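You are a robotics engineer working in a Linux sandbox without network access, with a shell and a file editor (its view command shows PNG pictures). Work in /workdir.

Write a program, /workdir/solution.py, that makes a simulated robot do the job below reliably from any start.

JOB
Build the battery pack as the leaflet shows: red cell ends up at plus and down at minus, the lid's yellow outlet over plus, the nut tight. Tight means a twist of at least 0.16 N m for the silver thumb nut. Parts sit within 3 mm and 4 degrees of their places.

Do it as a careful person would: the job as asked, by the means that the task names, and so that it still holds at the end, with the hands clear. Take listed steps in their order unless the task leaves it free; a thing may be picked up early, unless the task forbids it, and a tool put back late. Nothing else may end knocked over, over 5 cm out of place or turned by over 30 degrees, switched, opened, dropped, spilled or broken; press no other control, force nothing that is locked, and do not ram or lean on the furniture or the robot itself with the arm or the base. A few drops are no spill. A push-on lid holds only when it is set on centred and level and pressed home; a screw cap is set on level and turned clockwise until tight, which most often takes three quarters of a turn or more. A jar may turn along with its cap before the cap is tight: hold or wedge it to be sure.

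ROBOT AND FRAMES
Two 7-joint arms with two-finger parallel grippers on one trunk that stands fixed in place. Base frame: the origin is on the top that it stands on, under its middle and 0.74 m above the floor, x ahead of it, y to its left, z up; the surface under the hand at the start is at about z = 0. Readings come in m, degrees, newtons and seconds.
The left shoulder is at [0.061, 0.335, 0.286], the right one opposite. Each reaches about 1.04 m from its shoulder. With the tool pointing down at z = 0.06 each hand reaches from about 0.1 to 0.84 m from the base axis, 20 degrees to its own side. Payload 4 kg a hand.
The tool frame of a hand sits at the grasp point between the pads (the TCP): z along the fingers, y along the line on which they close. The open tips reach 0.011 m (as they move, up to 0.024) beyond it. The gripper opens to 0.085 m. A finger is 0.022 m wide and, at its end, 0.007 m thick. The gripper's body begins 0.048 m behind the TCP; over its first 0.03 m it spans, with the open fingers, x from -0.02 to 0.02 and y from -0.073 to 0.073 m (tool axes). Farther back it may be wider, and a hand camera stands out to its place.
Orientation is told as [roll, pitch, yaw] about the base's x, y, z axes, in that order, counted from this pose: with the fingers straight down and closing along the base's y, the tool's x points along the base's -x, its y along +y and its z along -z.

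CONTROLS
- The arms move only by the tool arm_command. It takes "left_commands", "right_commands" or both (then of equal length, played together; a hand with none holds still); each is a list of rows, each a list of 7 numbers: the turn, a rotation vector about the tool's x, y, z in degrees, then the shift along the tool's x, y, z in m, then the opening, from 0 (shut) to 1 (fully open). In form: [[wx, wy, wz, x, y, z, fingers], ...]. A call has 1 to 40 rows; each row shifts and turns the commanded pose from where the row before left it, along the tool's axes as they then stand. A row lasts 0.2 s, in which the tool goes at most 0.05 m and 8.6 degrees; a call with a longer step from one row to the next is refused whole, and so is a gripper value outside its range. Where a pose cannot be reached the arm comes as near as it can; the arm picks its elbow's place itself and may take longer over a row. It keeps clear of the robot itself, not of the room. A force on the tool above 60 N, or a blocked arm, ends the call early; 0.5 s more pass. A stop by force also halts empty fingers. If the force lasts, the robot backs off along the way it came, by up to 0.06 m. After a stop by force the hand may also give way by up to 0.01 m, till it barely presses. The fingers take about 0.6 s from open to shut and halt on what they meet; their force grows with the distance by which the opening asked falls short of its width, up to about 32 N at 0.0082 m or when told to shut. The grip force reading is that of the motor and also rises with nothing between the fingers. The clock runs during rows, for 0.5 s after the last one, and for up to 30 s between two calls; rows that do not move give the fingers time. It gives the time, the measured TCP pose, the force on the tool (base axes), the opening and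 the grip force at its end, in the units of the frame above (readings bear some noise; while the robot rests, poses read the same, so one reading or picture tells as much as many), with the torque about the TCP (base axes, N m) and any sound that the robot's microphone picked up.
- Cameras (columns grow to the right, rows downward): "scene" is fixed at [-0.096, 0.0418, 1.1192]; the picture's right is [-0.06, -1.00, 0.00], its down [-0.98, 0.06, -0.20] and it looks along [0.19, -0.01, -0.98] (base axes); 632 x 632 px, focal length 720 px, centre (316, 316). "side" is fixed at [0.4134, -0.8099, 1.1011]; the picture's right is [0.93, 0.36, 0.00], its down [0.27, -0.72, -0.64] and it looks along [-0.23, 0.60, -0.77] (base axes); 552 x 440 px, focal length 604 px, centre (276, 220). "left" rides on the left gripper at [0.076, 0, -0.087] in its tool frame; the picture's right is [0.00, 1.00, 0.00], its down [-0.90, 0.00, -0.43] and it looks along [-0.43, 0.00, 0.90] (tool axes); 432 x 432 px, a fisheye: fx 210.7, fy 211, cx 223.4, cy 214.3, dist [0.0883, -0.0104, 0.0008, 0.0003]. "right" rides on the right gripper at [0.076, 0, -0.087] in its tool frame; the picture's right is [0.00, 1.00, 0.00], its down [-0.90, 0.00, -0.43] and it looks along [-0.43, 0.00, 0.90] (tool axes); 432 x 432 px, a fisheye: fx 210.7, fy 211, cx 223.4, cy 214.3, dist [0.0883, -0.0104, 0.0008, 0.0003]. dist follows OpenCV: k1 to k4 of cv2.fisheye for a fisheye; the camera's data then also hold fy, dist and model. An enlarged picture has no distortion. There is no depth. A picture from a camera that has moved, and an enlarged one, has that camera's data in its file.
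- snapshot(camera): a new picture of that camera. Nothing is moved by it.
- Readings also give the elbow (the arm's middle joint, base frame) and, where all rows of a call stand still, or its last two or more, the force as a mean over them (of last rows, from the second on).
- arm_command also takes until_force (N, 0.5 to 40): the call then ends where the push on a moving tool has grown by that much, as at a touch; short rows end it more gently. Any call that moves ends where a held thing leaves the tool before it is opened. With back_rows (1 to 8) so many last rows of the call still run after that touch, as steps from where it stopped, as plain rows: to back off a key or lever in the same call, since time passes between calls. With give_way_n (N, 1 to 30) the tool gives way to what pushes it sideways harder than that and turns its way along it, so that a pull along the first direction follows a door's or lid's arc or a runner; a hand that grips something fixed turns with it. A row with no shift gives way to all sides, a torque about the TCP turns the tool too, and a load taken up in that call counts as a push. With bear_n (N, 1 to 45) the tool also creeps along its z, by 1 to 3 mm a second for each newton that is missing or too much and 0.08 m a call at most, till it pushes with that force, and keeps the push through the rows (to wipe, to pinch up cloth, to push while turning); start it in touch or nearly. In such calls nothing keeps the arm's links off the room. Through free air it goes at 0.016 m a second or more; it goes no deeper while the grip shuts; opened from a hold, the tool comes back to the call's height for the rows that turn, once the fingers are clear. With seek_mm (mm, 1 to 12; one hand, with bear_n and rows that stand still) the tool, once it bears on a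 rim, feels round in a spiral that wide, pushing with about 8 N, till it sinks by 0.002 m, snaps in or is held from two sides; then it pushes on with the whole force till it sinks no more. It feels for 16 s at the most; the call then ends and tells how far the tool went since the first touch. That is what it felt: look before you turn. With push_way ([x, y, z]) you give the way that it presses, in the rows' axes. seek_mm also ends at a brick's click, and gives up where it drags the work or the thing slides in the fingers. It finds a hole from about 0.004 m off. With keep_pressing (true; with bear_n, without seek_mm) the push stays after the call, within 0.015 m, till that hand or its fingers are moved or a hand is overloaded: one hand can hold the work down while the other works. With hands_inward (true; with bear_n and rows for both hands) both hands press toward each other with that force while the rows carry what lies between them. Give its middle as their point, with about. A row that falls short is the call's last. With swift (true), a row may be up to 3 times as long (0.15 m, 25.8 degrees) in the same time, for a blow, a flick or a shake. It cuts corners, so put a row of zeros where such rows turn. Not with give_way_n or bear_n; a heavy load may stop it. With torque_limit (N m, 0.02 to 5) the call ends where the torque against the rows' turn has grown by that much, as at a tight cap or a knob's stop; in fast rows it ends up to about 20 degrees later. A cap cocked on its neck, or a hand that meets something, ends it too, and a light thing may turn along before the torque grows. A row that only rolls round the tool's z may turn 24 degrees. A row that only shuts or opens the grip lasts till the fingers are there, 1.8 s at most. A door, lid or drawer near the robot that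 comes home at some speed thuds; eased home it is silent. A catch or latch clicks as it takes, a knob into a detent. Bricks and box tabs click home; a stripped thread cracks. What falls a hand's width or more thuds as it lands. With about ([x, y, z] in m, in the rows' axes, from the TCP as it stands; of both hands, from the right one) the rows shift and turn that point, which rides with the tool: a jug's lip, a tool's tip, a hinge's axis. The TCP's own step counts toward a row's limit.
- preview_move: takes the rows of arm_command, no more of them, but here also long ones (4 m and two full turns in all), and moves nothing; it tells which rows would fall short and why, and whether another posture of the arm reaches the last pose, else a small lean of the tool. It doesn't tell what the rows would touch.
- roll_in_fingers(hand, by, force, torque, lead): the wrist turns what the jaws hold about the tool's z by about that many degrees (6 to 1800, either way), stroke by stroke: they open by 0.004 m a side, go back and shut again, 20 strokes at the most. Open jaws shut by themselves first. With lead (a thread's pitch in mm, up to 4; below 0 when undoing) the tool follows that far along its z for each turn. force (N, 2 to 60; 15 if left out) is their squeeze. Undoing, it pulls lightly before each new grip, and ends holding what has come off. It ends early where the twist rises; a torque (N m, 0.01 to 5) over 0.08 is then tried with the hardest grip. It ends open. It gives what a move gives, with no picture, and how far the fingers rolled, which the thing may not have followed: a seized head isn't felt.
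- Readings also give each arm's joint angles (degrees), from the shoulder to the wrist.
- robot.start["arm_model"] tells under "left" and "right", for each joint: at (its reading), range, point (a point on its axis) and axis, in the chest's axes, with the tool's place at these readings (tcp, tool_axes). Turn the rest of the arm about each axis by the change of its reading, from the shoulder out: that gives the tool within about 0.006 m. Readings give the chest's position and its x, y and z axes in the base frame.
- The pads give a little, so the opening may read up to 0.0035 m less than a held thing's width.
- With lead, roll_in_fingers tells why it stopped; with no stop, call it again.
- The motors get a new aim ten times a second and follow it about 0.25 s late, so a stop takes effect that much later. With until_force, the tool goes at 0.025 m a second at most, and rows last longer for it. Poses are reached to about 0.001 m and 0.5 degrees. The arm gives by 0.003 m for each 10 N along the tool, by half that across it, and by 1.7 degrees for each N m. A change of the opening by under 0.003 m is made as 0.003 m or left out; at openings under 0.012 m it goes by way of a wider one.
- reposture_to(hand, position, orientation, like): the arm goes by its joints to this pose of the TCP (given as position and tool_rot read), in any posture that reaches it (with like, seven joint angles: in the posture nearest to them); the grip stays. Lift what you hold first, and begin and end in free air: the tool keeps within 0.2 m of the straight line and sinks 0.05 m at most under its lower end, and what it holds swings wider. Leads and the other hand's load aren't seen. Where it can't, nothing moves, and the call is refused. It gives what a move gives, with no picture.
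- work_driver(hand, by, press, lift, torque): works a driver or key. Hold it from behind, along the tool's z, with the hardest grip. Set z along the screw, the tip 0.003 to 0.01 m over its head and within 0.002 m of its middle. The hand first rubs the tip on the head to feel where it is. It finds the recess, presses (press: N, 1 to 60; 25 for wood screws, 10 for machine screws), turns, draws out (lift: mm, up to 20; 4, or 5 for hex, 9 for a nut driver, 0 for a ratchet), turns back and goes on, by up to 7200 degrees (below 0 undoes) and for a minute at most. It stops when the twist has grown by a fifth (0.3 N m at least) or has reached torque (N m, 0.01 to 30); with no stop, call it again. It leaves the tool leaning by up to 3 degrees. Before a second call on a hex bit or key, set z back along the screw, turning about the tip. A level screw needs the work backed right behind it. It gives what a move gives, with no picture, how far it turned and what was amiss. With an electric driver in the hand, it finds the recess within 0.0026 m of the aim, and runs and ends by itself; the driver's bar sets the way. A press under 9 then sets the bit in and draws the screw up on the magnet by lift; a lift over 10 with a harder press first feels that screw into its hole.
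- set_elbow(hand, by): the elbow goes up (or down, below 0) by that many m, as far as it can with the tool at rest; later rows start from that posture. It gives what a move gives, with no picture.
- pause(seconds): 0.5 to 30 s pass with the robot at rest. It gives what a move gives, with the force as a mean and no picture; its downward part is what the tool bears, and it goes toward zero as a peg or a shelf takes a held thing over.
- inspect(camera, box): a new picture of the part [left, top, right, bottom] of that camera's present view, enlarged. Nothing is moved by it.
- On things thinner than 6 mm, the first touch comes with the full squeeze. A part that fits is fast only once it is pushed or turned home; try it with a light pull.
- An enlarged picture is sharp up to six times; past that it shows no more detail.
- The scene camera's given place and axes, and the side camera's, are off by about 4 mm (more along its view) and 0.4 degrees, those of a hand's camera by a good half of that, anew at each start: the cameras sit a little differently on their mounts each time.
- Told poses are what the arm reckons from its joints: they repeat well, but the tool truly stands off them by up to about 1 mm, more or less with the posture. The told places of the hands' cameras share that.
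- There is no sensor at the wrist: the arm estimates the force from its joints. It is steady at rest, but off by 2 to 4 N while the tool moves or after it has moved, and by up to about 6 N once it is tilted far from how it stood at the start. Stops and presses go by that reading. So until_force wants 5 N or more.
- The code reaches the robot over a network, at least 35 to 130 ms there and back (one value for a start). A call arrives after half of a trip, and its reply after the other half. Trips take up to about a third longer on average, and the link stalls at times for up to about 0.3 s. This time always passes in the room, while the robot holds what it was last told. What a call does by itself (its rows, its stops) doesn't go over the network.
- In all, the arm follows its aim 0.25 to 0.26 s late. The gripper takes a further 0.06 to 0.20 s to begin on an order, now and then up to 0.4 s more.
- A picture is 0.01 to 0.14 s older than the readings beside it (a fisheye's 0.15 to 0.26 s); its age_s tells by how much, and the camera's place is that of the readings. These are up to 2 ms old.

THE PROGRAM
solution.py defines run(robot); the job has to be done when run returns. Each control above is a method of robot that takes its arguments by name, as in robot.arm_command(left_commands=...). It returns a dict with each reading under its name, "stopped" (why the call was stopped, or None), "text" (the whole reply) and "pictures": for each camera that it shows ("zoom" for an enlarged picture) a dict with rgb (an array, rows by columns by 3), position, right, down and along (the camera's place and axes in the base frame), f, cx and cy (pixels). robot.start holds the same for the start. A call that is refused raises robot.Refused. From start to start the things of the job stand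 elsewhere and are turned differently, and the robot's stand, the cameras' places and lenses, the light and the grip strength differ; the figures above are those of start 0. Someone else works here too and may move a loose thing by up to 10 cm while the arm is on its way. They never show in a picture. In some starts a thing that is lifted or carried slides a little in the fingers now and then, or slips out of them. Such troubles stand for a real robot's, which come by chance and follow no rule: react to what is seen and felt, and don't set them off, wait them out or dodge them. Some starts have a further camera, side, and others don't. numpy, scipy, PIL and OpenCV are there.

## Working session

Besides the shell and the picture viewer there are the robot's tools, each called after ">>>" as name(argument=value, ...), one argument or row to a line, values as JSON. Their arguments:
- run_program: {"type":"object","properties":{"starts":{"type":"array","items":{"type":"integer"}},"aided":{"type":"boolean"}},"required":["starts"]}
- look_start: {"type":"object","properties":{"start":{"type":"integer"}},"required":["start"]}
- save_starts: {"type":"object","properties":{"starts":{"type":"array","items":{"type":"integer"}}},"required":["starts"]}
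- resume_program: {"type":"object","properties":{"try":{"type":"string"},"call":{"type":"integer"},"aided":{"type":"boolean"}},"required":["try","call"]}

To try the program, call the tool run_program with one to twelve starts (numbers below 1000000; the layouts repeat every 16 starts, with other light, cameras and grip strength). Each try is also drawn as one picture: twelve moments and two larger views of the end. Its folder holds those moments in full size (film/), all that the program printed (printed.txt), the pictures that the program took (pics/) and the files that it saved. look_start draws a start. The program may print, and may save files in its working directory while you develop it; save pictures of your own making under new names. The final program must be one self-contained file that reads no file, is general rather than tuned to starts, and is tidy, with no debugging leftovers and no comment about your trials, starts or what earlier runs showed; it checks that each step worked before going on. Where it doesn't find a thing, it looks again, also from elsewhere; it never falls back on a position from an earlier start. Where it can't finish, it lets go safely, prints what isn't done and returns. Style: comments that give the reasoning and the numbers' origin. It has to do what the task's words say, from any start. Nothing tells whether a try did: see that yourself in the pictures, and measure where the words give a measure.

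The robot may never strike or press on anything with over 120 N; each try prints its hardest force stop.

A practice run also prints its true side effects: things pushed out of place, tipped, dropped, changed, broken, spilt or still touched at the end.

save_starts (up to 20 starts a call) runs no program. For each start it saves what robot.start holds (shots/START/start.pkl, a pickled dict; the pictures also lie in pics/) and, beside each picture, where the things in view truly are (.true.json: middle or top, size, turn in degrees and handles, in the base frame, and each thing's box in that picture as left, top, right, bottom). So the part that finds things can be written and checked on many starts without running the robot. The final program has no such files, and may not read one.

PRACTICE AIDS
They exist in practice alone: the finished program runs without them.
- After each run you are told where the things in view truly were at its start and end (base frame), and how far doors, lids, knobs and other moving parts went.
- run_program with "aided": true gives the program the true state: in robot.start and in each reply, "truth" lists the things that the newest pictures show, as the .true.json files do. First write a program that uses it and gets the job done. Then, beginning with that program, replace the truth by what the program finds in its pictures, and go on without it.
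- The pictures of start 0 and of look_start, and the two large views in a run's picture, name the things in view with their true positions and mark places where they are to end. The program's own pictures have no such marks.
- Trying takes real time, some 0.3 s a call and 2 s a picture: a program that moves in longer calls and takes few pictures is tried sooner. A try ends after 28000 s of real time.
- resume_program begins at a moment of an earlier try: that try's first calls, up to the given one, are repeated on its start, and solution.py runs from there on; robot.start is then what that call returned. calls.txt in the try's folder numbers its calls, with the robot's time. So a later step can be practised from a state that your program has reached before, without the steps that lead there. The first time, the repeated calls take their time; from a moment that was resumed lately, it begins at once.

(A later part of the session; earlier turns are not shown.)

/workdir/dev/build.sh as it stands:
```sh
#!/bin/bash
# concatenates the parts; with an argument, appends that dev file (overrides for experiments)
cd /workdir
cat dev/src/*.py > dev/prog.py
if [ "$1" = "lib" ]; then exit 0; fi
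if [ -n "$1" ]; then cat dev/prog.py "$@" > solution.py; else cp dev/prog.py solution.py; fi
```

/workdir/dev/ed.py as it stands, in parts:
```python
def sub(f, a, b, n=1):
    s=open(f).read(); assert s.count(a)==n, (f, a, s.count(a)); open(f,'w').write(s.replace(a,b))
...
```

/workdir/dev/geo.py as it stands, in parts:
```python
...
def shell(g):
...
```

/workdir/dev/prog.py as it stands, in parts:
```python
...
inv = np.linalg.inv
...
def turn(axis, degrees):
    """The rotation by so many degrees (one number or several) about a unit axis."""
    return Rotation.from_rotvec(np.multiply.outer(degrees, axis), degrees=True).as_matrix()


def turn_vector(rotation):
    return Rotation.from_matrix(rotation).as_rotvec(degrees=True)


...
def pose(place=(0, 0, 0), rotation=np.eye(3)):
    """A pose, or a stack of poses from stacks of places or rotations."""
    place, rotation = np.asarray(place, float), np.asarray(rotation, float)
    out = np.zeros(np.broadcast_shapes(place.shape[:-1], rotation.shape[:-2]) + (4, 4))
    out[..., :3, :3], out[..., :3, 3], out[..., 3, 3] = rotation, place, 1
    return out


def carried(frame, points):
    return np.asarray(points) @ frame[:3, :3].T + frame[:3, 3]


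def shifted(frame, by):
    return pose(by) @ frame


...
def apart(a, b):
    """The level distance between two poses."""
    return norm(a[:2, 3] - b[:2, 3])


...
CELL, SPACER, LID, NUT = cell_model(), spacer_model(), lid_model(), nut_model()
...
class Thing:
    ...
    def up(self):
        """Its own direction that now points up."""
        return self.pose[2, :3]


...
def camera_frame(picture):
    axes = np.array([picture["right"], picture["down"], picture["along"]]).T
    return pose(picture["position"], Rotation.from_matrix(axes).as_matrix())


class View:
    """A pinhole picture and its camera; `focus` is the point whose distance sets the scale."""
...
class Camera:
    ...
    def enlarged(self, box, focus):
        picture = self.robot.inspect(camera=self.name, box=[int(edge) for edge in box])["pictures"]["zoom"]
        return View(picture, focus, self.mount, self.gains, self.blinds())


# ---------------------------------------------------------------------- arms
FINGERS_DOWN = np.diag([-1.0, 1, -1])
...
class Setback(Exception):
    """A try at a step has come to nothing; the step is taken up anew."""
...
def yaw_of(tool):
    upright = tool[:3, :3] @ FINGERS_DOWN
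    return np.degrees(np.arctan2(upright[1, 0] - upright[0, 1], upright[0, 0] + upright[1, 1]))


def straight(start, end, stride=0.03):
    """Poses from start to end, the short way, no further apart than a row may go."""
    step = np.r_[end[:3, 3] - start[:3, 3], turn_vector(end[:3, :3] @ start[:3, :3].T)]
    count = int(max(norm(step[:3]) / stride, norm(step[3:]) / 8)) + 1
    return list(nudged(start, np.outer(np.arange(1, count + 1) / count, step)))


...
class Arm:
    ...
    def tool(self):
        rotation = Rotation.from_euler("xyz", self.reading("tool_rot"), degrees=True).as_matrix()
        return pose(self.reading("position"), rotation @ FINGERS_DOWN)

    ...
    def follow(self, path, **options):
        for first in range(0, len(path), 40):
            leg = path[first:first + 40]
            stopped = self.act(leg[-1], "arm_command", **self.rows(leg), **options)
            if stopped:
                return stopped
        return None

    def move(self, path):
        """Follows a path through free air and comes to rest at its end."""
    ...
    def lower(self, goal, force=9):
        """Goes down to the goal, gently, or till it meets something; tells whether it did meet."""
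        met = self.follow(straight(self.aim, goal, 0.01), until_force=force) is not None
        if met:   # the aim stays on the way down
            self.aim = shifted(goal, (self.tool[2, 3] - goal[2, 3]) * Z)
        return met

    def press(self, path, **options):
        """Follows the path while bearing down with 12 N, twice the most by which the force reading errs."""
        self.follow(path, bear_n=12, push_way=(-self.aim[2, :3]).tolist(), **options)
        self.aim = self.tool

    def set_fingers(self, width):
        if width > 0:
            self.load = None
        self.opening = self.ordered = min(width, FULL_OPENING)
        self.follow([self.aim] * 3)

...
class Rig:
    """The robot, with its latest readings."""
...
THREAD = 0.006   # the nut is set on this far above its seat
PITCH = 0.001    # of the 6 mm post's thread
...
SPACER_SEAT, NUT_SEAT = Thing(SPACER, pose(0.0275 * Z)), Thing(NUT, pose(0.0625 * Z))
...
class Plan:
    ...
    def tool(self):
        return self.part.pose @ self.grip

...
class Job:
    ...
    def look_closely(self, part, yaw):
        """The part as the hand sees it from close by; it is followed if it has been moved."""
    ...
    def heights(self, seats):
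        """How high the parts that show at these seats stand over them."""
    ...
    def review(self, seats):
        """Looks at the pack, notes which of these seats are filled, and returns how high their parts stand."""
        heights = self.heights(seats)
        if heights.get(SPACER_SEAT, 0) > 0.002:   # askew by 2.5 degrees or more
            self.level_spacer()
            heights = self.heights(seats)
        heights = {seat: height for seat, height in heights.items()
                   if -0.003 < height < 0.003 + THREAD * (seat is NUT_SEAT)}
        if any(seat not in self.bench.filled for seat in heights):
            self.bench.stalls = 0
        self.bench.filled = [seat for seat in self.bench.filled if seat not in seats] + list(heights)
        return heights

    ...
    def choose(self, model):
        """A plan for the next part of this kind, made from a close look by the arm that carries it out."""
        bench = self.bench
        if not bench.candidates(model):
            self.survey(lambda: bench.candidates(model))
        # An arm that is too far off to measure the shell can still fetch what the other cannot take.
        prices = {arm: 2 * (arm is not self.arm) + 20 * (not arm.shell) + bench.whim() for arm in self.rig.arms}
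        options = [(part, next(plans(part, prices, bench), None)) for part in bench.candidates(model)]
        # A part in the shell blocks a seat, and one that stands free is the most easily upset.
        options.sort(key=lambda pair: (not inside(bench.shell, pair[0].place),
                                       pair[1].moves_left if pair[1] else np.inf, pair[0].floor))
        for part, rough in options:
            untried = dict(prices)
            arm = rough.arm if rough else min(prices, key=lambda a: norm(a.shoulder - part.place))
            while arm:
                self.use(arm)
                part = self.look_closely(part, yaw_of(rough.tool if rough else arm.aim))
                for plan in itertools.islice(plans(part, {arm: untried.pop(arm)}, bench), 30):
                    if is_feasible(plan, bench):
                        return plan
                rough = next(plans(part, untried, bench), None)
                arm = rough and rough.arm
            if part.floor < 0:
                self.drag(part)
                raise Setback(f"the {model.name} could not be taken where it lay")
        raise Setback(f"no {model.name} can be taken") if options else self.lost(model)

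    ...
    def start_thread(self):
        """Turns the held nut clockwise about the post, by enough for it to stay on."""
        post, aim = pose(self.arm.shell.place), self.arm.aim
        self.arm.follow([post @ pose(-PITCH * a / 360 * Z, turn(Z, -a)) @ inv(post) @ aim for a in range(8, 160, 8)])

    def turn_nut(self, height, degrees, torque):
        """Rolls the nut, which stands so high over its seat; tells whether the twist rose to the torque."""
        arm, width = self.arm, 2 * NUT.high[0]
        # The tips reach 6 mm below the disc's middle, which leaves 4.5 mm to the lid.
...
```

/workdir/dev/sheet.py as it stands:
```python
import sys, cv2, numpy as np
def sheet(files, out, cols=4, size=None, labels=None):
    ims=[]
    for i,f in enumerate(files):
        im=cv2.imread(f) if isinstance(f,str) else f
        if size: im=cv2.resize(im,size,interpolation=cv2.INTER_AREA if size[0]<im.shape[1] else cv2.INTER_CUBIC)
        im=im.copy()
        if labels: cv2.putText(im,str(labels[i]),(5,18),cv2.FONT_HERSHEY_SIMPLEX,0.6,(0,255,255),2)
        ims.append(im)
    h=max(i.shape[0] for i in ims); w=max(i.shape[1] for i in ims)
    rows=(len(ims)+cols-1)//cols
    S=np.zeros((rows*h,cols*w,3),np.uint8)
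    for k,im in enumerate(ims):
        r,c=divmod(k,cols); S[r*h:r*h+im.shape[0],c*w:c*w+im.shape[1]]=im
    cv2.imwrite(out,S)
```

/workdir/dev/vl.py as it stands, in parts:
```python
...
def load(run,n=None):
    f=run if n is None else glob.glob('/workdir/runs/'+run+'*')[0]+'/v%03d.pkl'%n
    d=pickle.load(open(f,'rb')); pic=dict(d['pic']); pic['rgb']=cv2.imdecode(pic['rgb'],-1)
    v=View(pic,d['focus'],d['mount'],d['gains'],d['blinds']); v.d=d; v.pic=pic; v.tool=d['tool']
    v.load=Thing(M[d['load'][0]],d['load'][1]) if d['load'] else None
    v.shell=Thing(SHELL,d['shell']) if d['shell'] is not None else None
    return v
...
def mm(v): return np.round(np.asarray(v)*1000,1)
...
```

```bash
cd /workdir/dev; cat > w2.py <<'E'
from vl import *
import os
for run in ['038_start114','033_start42','038_start105']:
    run='/workdir/runs/'+run
    st=pickle.load(open(run+'/start0.pkl','rb'))
    fr={}
    for s in ('left','right'):
        R=Rotation.from_euler('xyz',st[s+'_tool_rot'],degrees=True).as_matrix()@FINGERS_DOWN
        fr[s]=inv(pose(st[s+'_position'],R))@camera_frame(st['pictures'][s])
        print(run,s,'start frame',mm(fr[s][:3,3]), st[s+'_position'], st[s+'_tool_rot'])
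    for s in ('left','right'):
      k=0
      for f in sorted(glob.glob(run+'/v???.pkl')):
        d=pickle.load(open(f,'rb'))
        if d['tool'] is None or d['camera']!=s: continue
        k+=1
        if k>22: break
        c=inv(d['tool'])@camera_frame(d['pic'])
        t=camera_frame(d['pic'])@inv(fr[s])
        print(f[-8:],s,'cam in tool',mm(c[:3,3]),'base diff',mm(t[:3,3]-d['tool'][:3,3]),'yaw %.0f'%yaw_of(d['tool']),mm(d['tool'][:3,3]), np.round(turn_vector((inv(d['tool'])@t)[:3,:3]),2))
E
python3 w2.py
```

```text
/workdir/runs/038_start114 left start frame [ 75.4  -1.  -86.6] [0.4333, 0.154, 0.2975] [0.0, 0.0, 0.0]
/workdir/runs/038_start114 right start frame [ 75.8   0.  -87.5] [0.4352, -0.1492, 0.2579] [0.0, -0.1, 0.0]
v007.pkl left cam in tool [ 75.7  -0.9 -86.3] base diff [-0.3 -0.  -0.3] yaw 1 [299.  -81.2 124.4] [0.03 0.01 0.06]
v008.pkl left cam in tool [ 76.7  -0.3 -86.4] base diff [-0.5 -1.3 -0.3] yaw 91 [298.6 -80.6 204. ] [ 0.15  0.02 -0.03]
v009.pkl left cam in tool [ 75.9   0.7 -86.6] base diff [ 0.6 -1.5 -0.1] yaw -179 [298.7 -80.8 124.3] [0.09 0.06 0.01]
v010.pkl left cam in tool [ 75.    0.5 -86.5] base diff [ 1.1 -0.9 -0.2] yaw -119 [298.8 -80.8 203.8] [0.04 0.08 0.03]
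v041.pkl left cam in tool [ 76.5   0.2 -86.4] base diff [-0.2 -1.5 -0.3] yaw 121 [ 165.  -212.6  119. ] [ 0.19  0.06 -0.02]
v042.pkl left cam in tool [ 76.9   0.5 -86.3] base diff [-0.3 -1.9 -0.4] yaw 120 [ 163.7 -211.2   55.7] [0.09 0.02 0.05]
v043.pkl left cam in tool [ 76.7  -0.2 -86.2] base diff [-0.6 -1.3 -0.3] yaw 90 [253.1 -60.8 132.7] [ 0.11 -0.03  0.  ]
v044.pkl left cam in tool [ 76.8  -0.5 -86.2] base diff [-0.3 -1.3 -0.3] yaw 90 [299.2 -80.6 118.8] [ 0.08 -0.06  0.01]
v045.pkl left cam in tool [ 75.8   1.1 -86.4] base diff [ 0.3 -2.  -0.4] yaw 174 [ 396.1 -214.7  119.3] [ 0.08  0.09 -0.03]
v046.pkl left cam in tool [ 76.    0.9 -86.5] base diff [ 0.5 -1.8 -0.2] yaw 173 [ 396.7 -216.5   54.6] [ 0.09  0.08 -0.03]
v047.pkl left cam in tool [ 76.5  -0.5 -86.3] base diff [-0.4 -1.  -0.2] yaw 90 [252.9 -61.6 133.4] [ 0.09 -0.07 -0.  ]
v048.pkl left cam in tool [ 76.9  -0.3 -86.5] base diff [-0.6 -1.5 -0.2] yaw 90 [298.9 -80.8 128.7] [0.08 0.02 0.01]
v049.pkl left cam in tool [ 76.7   0.  -86.4] base diff [-0.5 -1.4 -0.2] yaw 105 [170.7  -2.  119. ] [ 0.12 -0.   -0.01]
v050.pkl left cam in tool [ 75.2   0.9 -86.5] base diff [ 1.2 -1.2 -0.2] yaw -135 [170.8   0.  118.5] [0.06 0.08 0.05]
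v051.pkl left cam in tool [ 76.7  -0.  -86.1] base diff [-0.5 -1.4 -0.5] yaw 103 [170.6  -0.2  58.5] [ 0.14 -0.04  0.01]
v052.pkl left cam in tool [ 75.9   1.1 -86.7] base diff [ 0.7 -2.  -0.1] yaw 180 [280.1 -34.8 135.7] [ 0.09  0.11 -0.02]
v053.pkl left cam in tool [ 76.   -0.7 -86.3] base diff [-0.6 -0.2 -0.3] yaw 28 [299.7 -80.6 146.7] [ 0.03 -0.01  0.06]
v011.pkl right cam in tool [ 75.8   0.  -87.3] base diff [ 0.1  0.1 -0.1] yaw 90 [299.1 -79.9 204. ] [ 0.09 -0.06  0.02]
v012.pkl right cam in tool [ 75.5  -0.3 -87.4] base diff [-0.3  0.4 -0.1] yaw -180 [299.2 -80.6 123.9] [ 0.1   0.01 -0.05]
v013.pkl right cam in tool [ 75.7  -0.2 -87.6] base diff [-0.2 -0.1 -0. ] yaw -90 [299.5 -80.5 203.8] [ 0.04  0.05 -0.04]
v014.pkl right cam in tool [ 75.9  -0.  -87.3] base diff [-0.1 -0.  -0.2] yaw 0 [299.3 -80.5 124.1] [ 0.04 -0.03 -0.05]
v015.pkl right cam in tool [ 75.7  -0.5 -87.8] base diff [-0.6  0.2  0.2] yaw -120 [400.1 167.7 134.8] [0.05 0.02 0.03]
v016.pkl right cam in tool [ 75.7  -0.3 -87.3] base diff [-0.3  0.3 -0.4] yaw -130 [405.2 170.6  92.7] [ 0.08  0.11 -0.02]
v017.pkl right cam in tool [ 75.8  -0.2 -87.5] base diff [-0.2 -0.  -0. ] yaw -90 [253.5 -19.5 169.5] [0.01 0.01 0.  ]
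v018.pkl right cam in tool [ 75.7   0.1 -87.3] base diff [ 0.  -0.1 -0.3] yaw -90 [299.3 -37.8 119.4] [0.01 0.06 0.01]
v019.pkl right cam in tool [ 75.6  -0.2 -87.5] base diff [-0.4 -0.1 -0. ] yaw -120 [373.8 115.6 135.1] [ 0.08  0.03 -0.02]
v020.pkl right cam in tool [ 75.4   0.2 -87.3] base diff [-0.1 -0.2 -0.4] yaw -119 [374.5 115.3  92.9] [0.1  0.09 0.02]
v021.pkl right cam in tool [ 75.5  -0.1 -87.4] base diff [-0.1 -0.2 -0.2] yaw -90 [ 280.2 -143.6  169.8] [ 0.    0.06 -0.04]
v022.pkl right cam in tool [ 75.4  -0.3 -87.4] base diff [-0.3 -0.3 -0.2] yaw -90 [299.7 -96.9 119.1] [-0.02  0.07 -0.03]
v023.pkl right cam in tool [ 75.5   0.1 -87.7] base diff [-0.  -0.2 -0. ] yaw -120 [307.9 180.8 141.3] [ 0.04  0.11 -0.02]
v024.pkl right cam in tool [ 75.4  -0.1 -87.2] base diff [-0.4 -0.1 -0.4] yaw -132 [311.4 184.   98.6] [0.08 0.06 0.04]
v025.pkl right cam in tool [ 75.6  -0.2 -87.4] base diff [-0.4  0.1 -0.2] yaw -132 [299.4 -91.6 119.3] [0.06 0.05 0.03]
v028.pkl right cam in tool [ 75.8  -0.1 -87.6] base diff [-0.2  0.1  0. ] yaw -120 [306.8 180.6 141. ] [0.06 0.04 0.03]
v029.pkl right cam in tool [ 75.5  -0.5 -87.7] base diff [-0.5  0.4  0.1] yaw -150 [310.9 184.2  98.5] [ 0.07  0.08 -0.01]
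v030.pkl right cam in tool [ 75.8   0.  -87.5] base diff [-0.1  0.  -0. ] yaw -150 [299.1 -91.9 118.6] [ 0.07  0.   -0.01]
v033.pkl right cam in tool [ 75.4  -0.  -87.4] base diff [-0.4  0.2 -0.2] yaw -180 [306.9 180.3 141. ] [0.08 0.05 0.04]
v034.pkl right cam in tool [ 75.9  -0.  -87.3] base diff [ 0.   0.1 -0.3] yaw -86 [310.9 183.5  98.2] [-0.02  0.03 -0.01]
v035.pkl right cam in tool [ 75.9  -0.  -87.4] base diff [ 0.   0.1 -0.2] yaw -90 [253.1 -42.9 170. ] [ 0.03  0.05 -0.04]
v036.pkl right cam in tool [ 75.4  -0.5 -87.4] base diff [-0.4 -0.4 -0.2] yaw -90 [299.  -61.8 118.8] [-0.01  0.04 -0.04]
/workdir/runs/033_start42 left start frame [ 74.6   0.2 -86.1] [0.5072, 0.2985, 0.3094] [-0.1, -0.1, 0.1]
/workdir/runs/033_start42 right start frame [ 75.7   0.1 -87.5] [0.4363, -0.1466, 0.2672] [0.0, -0.1, 0.0]
v007.pkl left cam in tool [ 74.7  -0.2 -86.4] base diff [-0.  -0.4  0.2] yaw 0 [255.9 -26.6 124. ] [-0.09  0.    0.08]
v008.pkl left cam in tool [ 75.5  -0.9 -86.5] base diff [ 1.  -0.9  0.4] yaw 90 [256.8 -26.8 203.6] [-0.1  -0.    0.05]
v009.pkl left cam in tool [ 76.7  -0.1 -86.6] base diff [2.  0.3 0.5] yaw -180 [256.5 -27.  123.6] [ 0.04 -0.04 -0.  ]
v010.pkl left cam in tool [ 76.2   0.7 -86.7] base diff [1.  1.1 0.7] yaw -120 [256.6 -26.7 203.6] [ 0.07 -0.07  0.01]
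v046.pkl left cam in tool [ 75.8  -0.8 -86.7] base diff [ 1.2 -0.9  0.7] yaw 100 [ 139.7 -129.6  299.8] [-0.03 -0.06  0.05]
v047.pkl left cam in tool [ 75.4  -0.6 -86.4] base diff [ 0.8 -0.7  0.4] yaw 86 [287.8 -66.7 119.1] [-0.03 -0.05  0.06]
v048.pkl left cam in tool [ 75.8  -0.7 -86.4] base diff [ 0.7 -1.1  0.1] yaw 88 [ 282.8 -108.4   56.6] [-0.1  -0.09  0.03]
v049.pkl left cam in tool [ 75.8  -0.6 -86.4] base diff [ 0.8 -1.   0.4] yaw 88 [249.9 -31.2 119. ] [-0.04 -0.09  0.07]
v056.pkl left cam in tool [ 75.9  -0.8 -86.6] base diff [ 0.9 -1.1  0.6] yaw 89 [284.4 -64.5 119. ] [-0.04 -0.09 -0.01]
v057.pkl left cam in tool [ 75.7  -1.1 -86.5] base diff [ 1.3 -1.1  0.1] yaw 88 [ 282.5 -108.1   57.5] [-0.06 -0.01  0.05]
v058.pkl left cam in tool [ 75.4  -1.  -86.5] base diff [ 1.1 -0.7  0.4] yaw 88 [249.6 -31.6 118.7] [-0.08 -0.06  0.06]
v071.pkl left cam in tool [ 75.7  -1.  -86.5] base diff [ 1.3 -0.7  0.5] yaw 100 [ 139.6 -130.1  300.1] [-0.06 -0.07  0.04]
v072.pkl left cam in tool [ 75.3  -1.1 -86.7] base diff [ 1.1 -0.7  0.6] yaw 85 [288.3 -67.  119. ] [-0.05 -0.01 -0.01]
v073.pkl left cam in tool [ 75.5   0.8 -86.5] base diff [0.6 0.9 0.5] yaw -92 [ 282.6 -108.6   56.7] [0.05 0.07 0.01]
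v074.pkl left cam in tool [ 76.1  -0.8 -86.5] base diff [ 1.4 -0.5  0.7] yaw 120 [ 293.2 -212.2  136.7] [-0.07 -0.11  0.07]
v079.pkl left cam in tool [ 76.4   0.1 -86.4] base diff [1.6 0.6 0.3] yaw -165 [357.3 -31.8 118.9] [ 0.04 -0.07  0.04]
v080.pkl left cam in tool [ 76.8   0.3 -86.7] base diff [2.  0.6 0.6] yaw -165 [357.3 -31.7  54.7] [ 0.06 -0.05  0.07]
v081.pkl left cam in tool [ 76.5  -0.4 -86.7] base diff [1.8 0.4 0.7] yaw 176 [249.9 -31.5 128.5] [-0.03 -0.06  0.02]
v083.pkl left cam in tool [ 76.2  -0.7 -86.5] base diff [ 1.4 -0.7  0.5] yaw 121 [381.  -13.  119.1] [-0.08 -0.1   0.08]
v084.pkl left cam in tool [ 76.1  -0.6 -86.5] base diff [ 1.4 -0.8  0.5] yaw 121 [373.  -16.9  55.7] [-0.04 -0.09  0.05]
v085.pkl left cam in tool [ 75.6  -1.  -86.3] base diff [ 1.1 -0.9  0.2] yaw 90 [295.7 -12.2 132.9] [-0.04 -0.01  0.02]
v086.pkl left cam in tool [ 75.7  -0.9 -86.2] base diff [ 1.  -0.9  0.2] yaw 90 [249.5 -31.3 129. ] [-0.05 -0.11  0.03]
v011.pkl right cam in tool [ 76.   -0.1 -87.4] base diff [0.1 0.  0. ] yaw 120 [249.8 -31.3 204.1] [ 0.   -0.13 -0.03]
v012.pkl right cam in tool [ 75.5  -0.1 -87.5] base diff [-0.3  0.2  0.1] yaw -180 [249.5 -31.3 124. ] [ 0.05 -0.08  0.01]
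v013.pkl right cam in tool [ 75.3  -0.1 -87.8] base diff [-0.3 -0.4  0.3] yaw -90 [249.9 -31.3 203.5] [0.04 0.01 0.02]
v014.pkl right cam in tool [ 75.5  -0.2 -87.4] base diff [ 0.2 -0.3 -0.1] yaw 0 [249.4 -31.4 124. ] [0.02 0.   0.01]
v015.pkl right cam in tool [ 75.8   0.1 -87.6] base diff [-0.2  0.   0.2] yaw -120 [335.1 117.3 135. ] [ 0.1  -0.08 -0.02]
v016.pkl right cam in tool [ 75.5   0.3 -87.4] base diff [-0.2 -0.3 -0. ] yaw -123 [327.  114.2  92.3] [ 0.11 -0.07  0.04]
v017.pkl right cam in tool [ 75.5  -0.2 -87.4] base diff [-0.4 -0.2 -0.1] yaw -90 [202.8  -7.7 170.1] [ 0.05 -0.   -0.03]
v018.pkl right cam in tool [ 75.5  -0.2 -87.6] base diff [-0.3 -0.2  0. ] yaw -89 [248.9  11.7 119.4] [ 0.02  0.04 -0.  ]
v019.pkl right cam in tool [ 75.5  -0.1 -87.2] base diff [-0.4 -0.2 -0.2] yaw -120 [336.1 174.1 135.3] [ 0.03 -0.04 -0.03]
v020.pkl right cam in tool [ 75.5  -0.  -87.5] base diff [-0.3 -0.1  0. ] yaw -119 [336.5 174.5  92.5] [ 0.04 -0.   -0.04]
v021.pkl right cam in tool [ 75.7  -0.4 -87.1] base diff [-0.4 -0.2 -0.4] yaw -81 [249.6 -44.  119. ] [ 0.02 -0.03 -0.06]
v024.pkl right cam in tool [ 75.4   0.2 -87.6] base diff [-0.1 -0.2  0. ] yaw -105 [227.2 144.6 141. ] [0.05 0.03 0.05]
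v025.pkl right cam in tool [ 75.4  -0.1 -87.6] base diff [-0.5 -0.1  0.1] yaw -133 [220.7 141.   98.3] [ 0.09 -0.04  0.01]
v026.pkl right cam in tool [ 75.5  -0.3 -87.5] base diff [-0.5 -0.3  0. ] yaw -90 [203.5 -90.2 169.7] [ 0.08 -0.06  0.01]
v027.pkl right cam in tool [ 75.7   0.1 -87.4] base diff [-0.  -0.1 -0.1] yaw -90 [249.7 -72.  119. ] [ 0.05 -0.04 -0.  ]
v028.pkl right cam in tool [ 75.5  -0.3 -87.7] base diff [-0.6 -0.1  0.2] yaw -105 [249.2 282.  140.9] [ 0.06 -0.01 -0.01]
v029.pkl right cam in tool [ 75.8   0.1 -87.3] base diff [-0.1  0.1 -0.2] yaw -121 [241.  277.4  98.3] [0.09 0.   0.03]
v030.pkl right cam in tool [ 75.7  -0.1 -87.3] base diff [-0.3 -0.  -0.2] yaw -90 [203.6 -31.7 169.9] [ 0.11  0.01 -0.04]
v031.pkl right cam in tool [ 75.3  -0.2 -87.5] base diff [-0.4 -0.4 -0. ] yaw -90 [249.4 -12.1 119.1] [ 0.1   0.   -0.01]
v032.pkl right cam in tool [ 75.6  -0.  -87.4] base diff [-0.1  0.2 -0.1] yaw 140 [296.1  94.8 119.3] [ 0.02 -0.05 -0.05]
v033.pkl right cam in tool [ 75.5   0.  -87.5] base diff [-0.2  0.1  0.3] yaw 140 [301.6  90.8  57.7] [-0.08 -0.05 -0.01]
v034.pkl right cam in tool [ 75.9  -0.4 -87.2] base diff [-0.7  0.3 -0.1] yaw -90 [303.7  74.1 150. ] [ 0.08 -0.03  0.07]
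/workdir/runs/038_start105 left start frame [ 76.5  -0.4 -86.4] [0.4595, -0.0198, 0.359] [0.0, 0.0, 0.1]
/workdir/runs/038_start105 right start frame [ 75.7   0.  -87.5] [0.4353, -0.5379, 0.3367] [0.0, -0.1, 0.0]
v008.pkl right cam in tool [ 75.3   0.1 -87.7] base diff [0.3 0.3 0.1] yaw 30 [ 258.9 -433.2  123.9] [ 0.01  0.02 -0.04]
v009.pkl right cam in tool [ 75.7  -0.1 -87.2] base diff [ 0.   0.  -0.3] yaw 89 [ 258.7 -433.2  204.2] [-0.03 -0.   -0.04]
v010.pkl right cam in tool [ 75.4  -0.2 -87.6] base diff [-0.3 -0.   0.1] yaw 179 [ 259.1 -432.7  123.8] [-0.11  0.04 -0.  ]
v011.pkl right cam in tool [ 75.9  -0.1 -87.4] base diff [-0.1  0.2 -0.1] yaw -91 [ 259.  -433.4  203.9] [-0.02 -0.03 -0.01]
v012.pkl right cam in tool [ 75.5  -0.1 -87.3] base diff [-0.2 -0.1 -0.3] yaw -165 [ 317.  -276.1  135.5] [-0.11  0.01  0.02]
v013.pkl right cam in tool [ 75.6  -0.2 -87.1] base diff [-0.2 -0.1 -0.4] yaw -163 [ 309.  -281.2   92.8] [-0.11 -0.04 -0.05]
v014.pkl right cam in tool [ 75.7   0.2 -87.3] base diff [-0.2  0.1 -0.2] yaw 90 [ 295.6 -468.5  170.3] [-0.03 -0.    0.02]
v015.pkl right cam in tool [ 75.8  -0.1 -87.6] base diff [-0.  -0.2  0. ] yaw 90 [ 249.3 -447.8  119.4] [-0.    0.07 -0.04]
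v016.pkl right cam in tool [ 76.    0.2 -87.5] base diff [ 0.2 -0.4  0. ] yaw -180 [ 381.  -304.1  135.1] [-0.06 -0.03 -0.05]
v017.pkl right cam in tool [ 75.5  -0.2 -87.3] base diff [-0.3  0.1 -0.2] yaw -180 [ 384.9 -304.4   92.4] [-0.05  0.02  0.01]
v018.pkl right cam in tool [ 75.5  -0.4 -87.4] base diff [ 0.3  0.3 -0. ] yaw 90 [ 296.  -410.3  169.6] [-0.03  0.01 -0.05]
v019.pkl right cam in tool [ 75.7   0.2 -87.4] base diff [-0.1  0.1 -0.1] yaw 90 [ 255.9 -399.8  127.7] [ 0.02 -0.02  0.04]
v020.pkl right cam in tool [ 75.6   0.  -87.4] base diff [ 0.  -0.2 -0.2] yaw -135 [ 255.5 -128.2  140.8] [-0.08  0.01  0.01]
v021.pkl right cam in tool [ 75.5  -0.1 -87.4] base diff [-0.2 -0.  -0.2] yaw -175 [ 247.9 -132.4   98. ] [-0.05  0.03 -0.  ]
v022.pkl right cam in tool [ 75.5  -0.1 -87.6] base diff [0.  0.3 0.1] yaw 90 [ 296.  -492.3  169.8] [-0.05 -0.02 -0.05]
v023.pkl right cam in tool [ 75.5   0.  -87.3] base diff [ 0.1  0.2 -0.3] yaw 90 [ 249.5 -472.2  118.7] [0.02 0.06 0.03]
v024.pkl right cam in tool [ 75.8  -0.  -87.7] base diff [ 0.2 -0.1  0.1] yaw -165 [ 256.3 -261.4  137.5] [-0.13  0.03 -0.01]
v025.pkl right cam in tool [ 75.7   0.1 -87.2] base diff [-0.  -0.3 -0.3] yaw -160 [ 233.9 -269.3   98.3] [-0.06 -0.04 -0.03]
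v026.pkl right cam in tool [ 75.2   0.  -87.2] base diff [-0.   0.6 -0.3] yaw 90 [ 296. -396.  170.] [ 0.    0.01 -0.  ]
v027.pkl right cam in tool [ 75.5   0.  -87.3] base diff [-0.1  0.3 -0.3] yaw 90 [ 254.2 -425.1  126.8] [ 0.01  0.06 -0.03]
v028.pkl right cam in tool [ 75.6  -0.1 -87.4] base diff [-0.   0.  -0.2] yaw 75 [ 270.3 -600.4  118.8] [-0.02  0.07 -0.03]
v029.pkl right cam in tool [ 75.5  -0.1 -87.5] base diff [ 0.   0.2 -0.1] yaw 75 [ 261.3 -605.2   56.6] [-0.05  0.01 -0.02]
```

```bash
cd /workdir; cat > solution.py <<'E'
import numpy as np
def run(robot):
    s=robot.start
    print(s['stopped'], s['left_position'], s['left_tool_rot'], s['left_wrist_force'])
    r=robot.inspect(camera='left', box=[100,150,330,400])
    for t in r['truth']:
        if 'nut' in t['name']: print(t)
E
```

```text
(no output)
```

>>> resume_program(
  try="034_start114",
  call=286,
  aided=true,
)

```text
start 114: the program ran to its end; ended at 493 s after 1 calls; force stops 0; side effects: range nut is still touched; picture: runs/039_start114/film.png
truly, at the start (base frame, m): green cell middle [0.405, 0.17, 0.035], turned -155.0 degrees; green cell middle [0.311, 0.184, 0.041], turned 89.0 degrees; green cell middle [0.374, 0.115, 0.035], turned -95.0 degrees; green cell middle [0.309, 0.046, 0.041], turned 89.0 degrees; blue cell spacer middle [0.163, -0.211, 0.006], turned -60.0 degrees; black contact lid middle [0.396, -0.216, 0.011], turned -7.0 degrees; silver thumb nut middle [0.171, 0.001, 0.008], turned 111.0 degrees; leaflet middle [0.575, -0.004, 0.133], turned -88.0 degrees; white pack shell middle [0.299, -0.08, 0.049], turned -90.0 degrees; wooden cell rack middle [0.31, 0.115, 0.015], turned -91.0 degrees; wound stator middle [0.279,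 0.43, 0.016], turned -90.0 degrees
truly, at the end (base frame, m): green cell middle [0.299, -0.038, 0.043], turned -121.0 degrees; green cell middle [0.299, -0.062, 0.043], turned 138.0 degrees; green cell middle [0.299, -0.097, 0.043], turned -66.0 degrees; green cell middle [0.299, -0.122, 0.043], turned 147.0 degrees; blue cell spacer middle [0.299, -0.08, 0.062], turned -90.0 degrees; black contact lid middle [0.299, -0.08, 0.083], turned -90.0 degrees; silver thumb nut middle [0.299, -0.08, 0.102], turned -167.0 degrees; white pack shell middle [0.299, -0.08, 0.049], turned -90.0 degrees; wooden cell rack middle [0.31, 0.115, 0.015], turned -91.0 degrees; leaflet middle [0.575, -0.004, 0.133], turned -88.0 degrees
stopped in row 3 (left hand): the force on the tool changed by as much as was asked; the commanded pose now lies on the row's line, as far along as the tool got [0.3005, -0.0793, 0.1171] [0.0, -0.2, -179.8] [-1.0, -0.2, -4.0]
{'name': 'silver thumb nut', 'centre': [0.299, -0.08, 0.101], 'size': [0.025, 0.025, 0.016], 'yaw': -167.0, 'tilt': 0, 'foot_top_z': [0.093, 0.109]}
```

```bash
cd /workdir; dev/build.sh lib; cat > dev/x_perch.py <<'E'

def run(robot):
    class R:
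        def __init__(s): s.start=dict(robot.start); s.Refused=robot.Refused
        def __getattr__(s,n): return getattr(robot,n)
    import pickle
    st=pickle.load(open('/workdir/runs/038_start114/start0.pkl','rb'))
    r=R(); r.start=st
    rig=Rig(r); rig.readings=robot.start; arm=rig.arms[1]; arm.aim=arm.tool; arm.ordered=0; arm.opening=0.0246
    def show(tag):
        q=rig.readings
        t=[t for t in robot.inspect(camera='left', box=[100,150,330,400])['truth'] if 'thumb' in t['name']][0]
        print(tag, q['left_position'], 'F', q['left_wrist_force'], str(q['stopped'])[:90], '| nut', t['centre'], t['tilt'], t['yaw'])
        for l in q['text'].split('\n'):
            if l and not l.startswith(('left_','right_','chest','time','stopped','stops so far','right joints','left joints')): print('   ', l[:200])
    show('start')
    top=arm.aim.copy()
    for dx,dy in [(0,0),(-.7,0),(.7,0),(0,.7),(0,-.7),(-1.4,0),(1.4,0),(0,1.4),(0,-1.4)]:
        a=shifted(top,[dx/1000,dy/1000,0]); a[2,3]=0.126
        arm.move(straight(arm.aim,a))
        b=a.copy(); b[2,3]=0.1195
        arm.follow(straight(arm.aim,b,0.002)+[b]*3)
        show('%.1f %.1f'%(dx,dy))
        arm.follow(straight(arm.aim,a,0.003)+[a])
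E
cat dev/prog.py dev/x_perch.py > solution.py
```

```text
(no output)
```

>>> resume_program(
  try="034_start114",
  call=285,
  aided=true,
)

```text
start 114: the program ran to its end; ended at 536 s after 37 calls; force stops 0; side effects: range nut is still touched; picture: runs/040_start114/film.png
truly, at the start (base frame, m): green cell middle [0.405, 0.17, 0.035], turned -155.0 degrees; green cell middle [0.311, 0.184, 0.041], turned 89.0 degrees; green cell middle [0.374, 0.115, 0.035], turned -95.0 degrees; green cell middle [0.309, 0.046, 0.041], turned 89.0 degrees; blue cell spacer middle [0.163, -0.211, 0.006], turned -60.0 degrees; black contact lid middle [0.396, -0.216, 0.011], turned -7.0 degrees; silver thumb nut middle [0.171, 0.001, 0.008], turned 111.0 degrees; leaflet middle [0.575, -0.004, 0.133], turned -88.0 degrees; white pack shell middle [0.299, -0.08, 0.049], turned -90.0 degrees; wooden cell rack middle [0.31, 0.115, 0.015], turned -91.0 degrees; wound stator middle [0.279, 0.43, 0.016], turned -90.0 degrees
truly, at the end (base frame, m): green cell middle [0.299, -0.039, 0.043], turned -122.0 degrees; green cell middle [0.299, -0.063, 0.043], turned 137.0 degrees; green cell middle [0.299, -0.098, 0.043], turned -65.0 degrees; green cell middle [0.298, -0.122, 0.043], turned 146.0 degrees; blue cell spacer middle [0.298, -0.081, 0.062], turned -90.0 degrees; black contact lid middle [0.299, -0.08, 0.083], turned -90.0 degrees; silver thumb nut middle [0.298, -0.082, 0.108], turned -167.0 degrees; white pack shell middle [0.299, -0.08, 0.049], turned -90.0 degrees; wooden cell rack middle [0.31, 0.115, 0.015], turned -91.0 degrees; leaflet middle [0.575, -0.004, 0.133], turned -88.0 degrees
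start [0.3001, -0.0793, 0.1361] F [-0.6, 0.5, -0.5] None | nut [0.299, -0.08, 0.117] 1 -171.0
0.0 0.0 [0.3002, -0.0797, 0.1193] F [-0.4, -0.7, 0.4] None | nut [0.299, -0.08, 0.1] 0 -170.0
-0.7 0.0 [0.2995, -0.0795, 0.1194] F [-0.4, -0.6, 0.9] None | nut [0.298, -0.08, 0.1] 0 -170.0
0.7 0.0 [0.3009, -0.0793, 0.1193] F [-1.0, 0.3, 0.5] None | nut [0.3, -0.08, 0.1] 0 -169.0
0.0 0.7 [0.3, -0.0793, 0.1192] F [-1.0, -1.4, 1.5] None | nut [0.299, -0.08, 0.1] 0 -169.0
0.0 -0.7 [0.3, -0.0802, 0.1192] F [-0.5, 0.3, -0.1] None | nut [0.298, -0.08, 0.1] 0 -168.0
-1.4 0.0 [0.2986, -0.0795, 0.1194] F [0.7, -0.9, 0.7] None | nut [0.297, -0.08, 0.1] 1 -168.0
1.4 0.0 [0.301, -0.0793, 0.1192] F [-1.2, -1.0, -1.3] None | nut [0.299, -0.08, 0.1] 0 -168.0
0.0 1.4 [0.3001, -0.0788, 0.1195] F [-0.6, -3.4, -0.9] None | nut [0.299, -0.079, 0.1] 0 -168.0
0.0 -1.4 [0.3, -0.0804, 0.1189] F [0.5, 1.2, -2.0] None | nut [0.299, -0.08, 0.1] 0 -167.0
```

```bash
cd /workdir; python3 - <<'E'
s=open('dev/x_perch.py').read()
i=s.index("    top=arm.aim.copy()")
s=s[:i]+'''    top=arm.aim.copy()
    a=top.copy(); a[2,3]=0.126
    for k in range(4):
        arm.move(straight(arm.aim,top))
        g=top.copy(); g[2,3]=0.1125+0.0005
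        arm.lower(g); show('lower')
        arm.follow([arm.aim]*3); show('rest')
        arm.follow(straight(arm.aim,a,0.003)+[a]); show('up')
    arm.move([a])
    for z in np.arange(0.121,0.113,-0.001):
        b=a.copy(); b[2,3]=z
        arm.follow(straight(arm.aim,b,0.002)+[b]*2); show('%.4f'%z)
'''
open('dev/x_perch2.py','w').write(s)
E
cat dev/prog.py dev/x_perch2.py > solution.py
```

```text
(no output)
```

>>> resume_program(
  try="034_start114",
  call=285,
  aided=true,
)

```text
start 114: the program ran to its end; ended at 529 s after 46 calls; force stops 0; side effects: range nut is still touched; picture: runs/041_start114/film.png
truly, at the start (base frame, m): green cell middle [0.405, 0.17, 0.035], turned -155.0 degrees; green cell middle [0.311, 0.184, 0.041], turned 89.0 degrees; green cell middle [0.374, 0.115, 0.035], turned -95.0 degrees; green cell middle [0.309, 0.046, 0.041], turned 89.0 degrees; blue cell spacer middle [0.163, -0.211, 0.006], turned -60.0 degrees; black contact lid middle [0.396, -0.216, 0.011], turned -7.0 degrees; silver thumb nut middle [0.171, 0.001, 0.008], turned 111.0 degrees; leaflet middle [0.575, -0.004, 0.133], turned -88.0 degrees; white pack shell middle [0.299, -0.08, 0.049], turned -90.0 degrees; wooden cell rack middle [0.31, 0.115, 0.015], turned -91.0 degrees; wound stator middle [0.279, 0.43, 0.016], turned -90.0 degrees
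truly, at the end (base frame, m): green cell middle [0.299, -0.038, 0.043], turned -120.0 degrees; green cell middle [0.299, -0.062, 0.043], turned 138.0 degrees; green cell middle [0.299, -0.097, 0.043], turned -68.0 degrees; green cell middle [0.299, -0.122, 0.043], turned 147.0 degrees; blue cell spacer middle [0.299, -0.08, 0.061], turned -90.0 degrees; black contact lid middle [0.299, -0.08, 0.083], turned -90.0 degrees; silver thumb nut middle [0.299, -0.08, 0.1], turned -168.0 degrees; white pack shell middle [0.299, -0.08, 0.049], turned -90.0 degrees; wooden cell rack middle [0.31, 0.115, 0.015], turned -91.0 degrees; leaflet middle [0.575, -0.004, 0.133], turned -88.0 degrees
start [0.3001, -0.0793, 0.1361] F [-0.6, 0.5, -0.5] None | nut [0.299, -0.08, 0.117] 1 -171.0
lower [0.3004, -0.0795, 0.119] F [-0.3, -0.1, 0.9] stopped in row 3 (left hand): the force on the tool changed by as much as was asked; the c | nut [0.299, -0.08, 0.1] 0 -169.0
rest [0.3004, -0.0795, 0.119] F [-0.5, 0.4, 0.4] None | nut [0.299, -0.08, 0.1] 0 -169.0
up [0.3003, -0.0795, 0.1259] F [-0.8, -0.4, 0.8] None | nut [0.299, -0.08, 0.107] 0 -169.0
lower [0.3001, -0.0793, 0.119] F [0.6, -0.4, 1.6] stopped in row 3 (left hand): the force on the tool changed by as much as was asked; the c | nut [0.299, -0.08, 0.1] 0 -168.0
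rest [0.3002, -0.0793, 0.119] F [0.3, -0.1, 1.3] None | nut [0.299, -0.08, 0.1] 0 -168.0
up [0.3001, -0.0792, 0.1257] F [-0.1, 0.2, 0.6] None | nut [0.299, -0.08, 0.107] 0 -168.0
lower [0.3002, -0.0795, 0.1187] F [-0.4, 0.2, 1.6] stopped in row 3 (left hand): the force on the tool changed by as much as was asked; the c | nut [0.299, -0.08, 0.1] 0 -168.0
rest [0.3003, -0.0795, 0.1187] F [-0.6, 0.5, 1.3] None | nut [0.299, -0.08, 0.1] 0 -168.0
up [0.3007, -0.0799, 0.1259] F [-0.6, -0.9, -0.1] None | nut [0.299, -0.08, 0.107] 0 -168.0
lower [0.3002, -0.0796, 0.1184] F [-0.2, -0.5, 1.0] stopped in row 3 (left hand): the force on the tool changed by as much as was asked; the c | nut [0.299, -0.08, 0.1] 0 -168.0
rest [0.3003, -0.0796, 0.1184] F [-0.3, -0.4, 0.7] None | nut [0.299, -0.08, 0.1] 0 -168.0
up [0.3004, -0.08, 0.1265] F [-0.9, -0.5, 0.7] None | nut [0.299, -0.08, 0.108] 0 -168.0
0.1210 [0.2998, -0.0785, 0.1211] F [-1.0, -1.3, 0.4] None | nut [0.298, -0.079, 0.103] 0 -168.0
0.1200 [0.3, -0.0792, 0.1199] F [-0.9, -0.9, 0.4] None | nut [0.299, -0.079, 0.101] 0 -168.0
0.1190 [0.3001, -0.0793, 0.1185] F [-0.8, -2.3, -0.7] None | nut [0.299, -0.08, 0.1] 0 -168.0
0.1180 [0.3001, -0.0794, 0.1185] F [-1.0, -1.5, 0.4] None | nut [0.299, -0.08, 0.1] 0 -168.0
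0.1170 [0.3002, -0.0794, 0.1185] F [-1.1, -0.8, 2.9] None | nut [0.299, -0.08, 0.1] 0 -168.0
0.1160 [0.3002, -0.0795, 0.1184] F [-1.4, -0.3, 4.8] None | nut [0.299, -0.08, 0.1] 0 -168.0
0.1150 [0.3003, -0.0795, 0.1184] F [-1.7, 0.2, 6.6] None | nut [0.299, -0.08, 0.1] 0 -168.0
0.1140 [0.3005, -0.0797, 0.1184] F [-1.9, 0.7, 8.5] None | nut [0.299, -0.08, 0.1] 0 -168.0
```

```bash
cd /workdir; python3 - <<'E'
s=open('dev/x_perch.py').read()
i=s.index("    top=arm.aim.copy()")
s=s[:i]+'''    top=arm.aim.copy()
    post=pose([0.299,-0.0796,0])
    def spin(sign,n=160,**k):
        aim=arm.aim
        arm.follow([post @ pose(-sign*PITCH * a / 360 * Z, turn(Z, -sign*a)) @ inv(post) @ aim for a in range(8, n, 8)],**k)
        arm.aim=arm.tool
    def pull(f):
        z=arm.tool[2,3]
        r=arm.follow(straight(arm.aim,shifted(arm.aim,0.008*Z),0.004),until_force=f); show('pull %g rise %.1f'%(f,1000*(arm.tool[2,3]-z)))
    g=top.copy(); g[2,3]=0.113
    arm.lower(g); show('lower')
    pull(6)
    arm.lower(g); show('lower')
    arm.follow([shifted(arm.aim,0.0025*Z)]*3); show('lifted')
    spin(1,bear_n=6); show('spun bear 6')
    pull(6)
    arm.follow([arm.aim]*3); show('rest')
    pull(8)
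    pull(10)
    arm.set_fingers(0.037); show('open')
'''
open('dev/x_perch3.py','w').write(s)
E
cat dev/prog.py dev/x_perch3.py > solution.py
```

```text
(no output)
```

>>> resume_program(
  try="034_start114",
  call=285,
  aided=true,
)

```text
start 114: the program ran to its end; ended at 509 s after 21 calls; force stops 0; side effects: range shell tipped; picture: runs/042_start114/film.png
truly, at the start (base frame, m): green cell middle [0.405, 0.17, 0.035], turned -155.0 degrees; green cell middle [0.311, 0.184, 0.041], turned 89.0 degrees; green cell middle [0.374, 0.115, 0.035], turned -95.0 degrees; green cell middle [0.309, 0.046, 0.041], turned 89.0 degrees; blue cell spacer middle [0.163, -0.211, 0.006], turned -60.0 degrees; black contact lid middle [0.396, -0.216, 0.011], turned -7.0 degrees; silver thumb nut middle [0.171, 0.001, 0.008], turned 111.0 degrees; leaflet middle [0.575, -0.004, 0.133], turned -88.0 degrees; white pack shell middle [0.299, -0.08, 0.049], turned -90.0 degrees; wooden cell rack middle [0.31, 0.115, 0.015], turned -91.0 degrees; wound stator middle [0.279, 0.43, 0.016], turned -90.0 degrees
truly, at the end (base frame, m): green cell middle [0.254, -0.037, 0.022], turned -90.0 degrees; green cell middle [0.25, -0.061, 0.021], turned 73.0 degrees; green cell middle [0.245, -0.096, 0.021], turned -101.0 degrees; green cell middle [0.246, -0.121, 0.021], turned 70.0 degrees; blue cell spacer middle [0.232, -0.076, 0.018], turned -97.0 degrees; black contact lid middle [0.209, -0.073, 0.015], turned -98.0 degrees; silver thumb nut middle [0.198, -0.072, 0.013], turned 93.0 degrees; white pack shell middle [0.247, -0.078, 0.022], turned -97.0 degrees; wooden cell rack middle [0.31, 0.115, 0.015], turned -91.0 degrees;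 leaflet middle [0.575, -0.004, 0.133], turned -88.0 degrees
start [0.3001, -0.0793, 0.1361] F [-0.6, 0.5, -0.5] None | nut [0.299, -0.08, 0.117] 1 -171.0
lower [0.3005, -0.0794, 0.1185] F [-1.1, -0.2, -1.8] stopped in row 3 (left hand): the force on the tool changed by as much as was asked; the c | nut [0.299, -0.08, 0.1] 0 -168.0
pull 6 rise 9.3 [0.3005, -0.0798, 0.1278] F [-0.2, -0.8, -0.3] None | nut [0.299, -0.08, 0.109] 0 -168.0
lower [0.3001, -0.0793, 0.1183] F [-0.4, -1.3, 1.2] stopped in row 2 (left hand): the force on the tool changed by as much as was asked; the c | nut [0.299, -0.08, 0.1] 0 -168.0
lifted [0.3002, -0.0794, 0.1213] F [-0.9, -0.3, -0.2] None | nut [0.299, -0.08, 0.103] 0 -168.0
spun bear 6 [0.298, -0.0808, 0.1179] F [0.4, 0.1, 5.4] None | nut [0.299, -0.08, 0.099] 0 41.0
pull 6 rise 3.9 [0.2975, -0.08, 0.1218] F [0.5, 0.2, -3.9] None | nut [0.299, -0.08, 0.103] 0 41.0
rest [0.2975, -0.0801, 0.1217] F [0.5, 0.2, -3.8] None | nut [0.299, -0.08, 0.103] 0 41.0
pull 8 rise 8.5 [0.2972, -0.0798, 0.1302] F [0.3, 0.3, -3.1] None | nut [0.298, -0.08, 0.112] 0 41.0
pull 10 rise 9.3 [0.2977, -0.0802, 0.1395] F [0.8, 0.0, -3.6] None | nut [0.299, -0.08, 0.121] 0 41.0
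open [0.2974, -0.0803, 0.1392] F [0.4, 0.1, 0.4] None | nut [0.198, -0.072, 0.013] 99 93.0
    heard: thud
```

```bash
cd /workdir; cat dev/ed.py; python3 - <<'E'
import sys; sys.path.insert(0,'dev')
from ed import *
sub(V,'''["pictures"]["zoom"]
        return View(''','''["pictures"]["zoom"]
        if self.arm:   # its told place can be 1 mm off that of the tool, which is what the hand is steered by
            picture = dict(picture, position=carried(self.arm.tool, self.frame[:3, 3]))
        return View(''')
sub(A,'''    def press(self, path, **options):
        """Follows the path while bearing down with 12 N, twice the most by which the force reading errs."""
        self.follow(path, bear_n=12, push_way''','''    def press(self, path, force=12, **options):
        """Follows the path while bearing down; 12 N is twice the most by which the force reading errs."""
        self.follow(path, bear_n=force, push_way''')
sub(J,'''        """Turns the held nut clockwise about the post, by enough for it to stay on."""
        post, aim = pose(self.arm.shell.place), self.arm.aim
        self.arm.follow([post @ pose(-PITCH * a / 360 * Z, turn(Z, -a)) @ inv(post) @ aim for a in range(8, 160, 8)])
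''','''        """Turns the held nut clockwise about the post, by enough for it to stay on.

        The push keeps it on the thread, and is too light to make it slide in weak pads.
        """
        post, aim = pose(self.arm.shell.place), self.arm.aim
        self.arm.press([post @ pose(rotation=turn(Z, -a)) @ inv(post) @ aim for a in range(8, 160, 8)], force=6)
''')
sub(J,'''        heights = {seat: height for seat, height in heights.items()
                   if -0.003 < height < 0.003 + THREAD * (seat is NUT_SEAT)}''','''        heights = {seat: height for seat, height in heights.items()   # the post's tip is 8 mm over the lid
                   if -0.003 < height < 0.003 + 0.008 * (seat is NUT_SEAT)}''')
sub(J,'''                part = self.look_closely(part, yaw_of(rough.tool if rough else arm.aim))
''','''                part = self.look_closely(part, yaw_of(rough.tool if rough else arm.aim))
                if model is NUT and part.up[2] > -0.9 and apart(part.pose, bench.shell.pose) < 0.012:
                    raise Setback("the nut is on the post already")   # if it is fast, it would lift the pack
''')
E
grep -n "_S\['pic'\]" dev/debug.py
```

```text
def sub(f, a, b, n=1):
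    s=open(f).read(); assert s.count(a)==n, (f, a, s.count(a)); open(f,'w').write(s.replace(a,b))
R='/workdir/dev/src/'
H,M,V,A,B,P,J=[R+n for n in '00_head.py 10_models.py 20_vision.py 30_arm.py 40_bench.py 50_plan.py 60_job.py'.split()]
D='/workdir/dev/debug.py'
47:            if name == 'inspect': _S['truth'] = r.get('truth'); _S['pic'] = r['pictures']['zoom']
61:    pic = dict(_S['pic']); ok, png = cv2.imencode('.png', np.asarray(pic['rgb'])); pic['rgb'] = png
```

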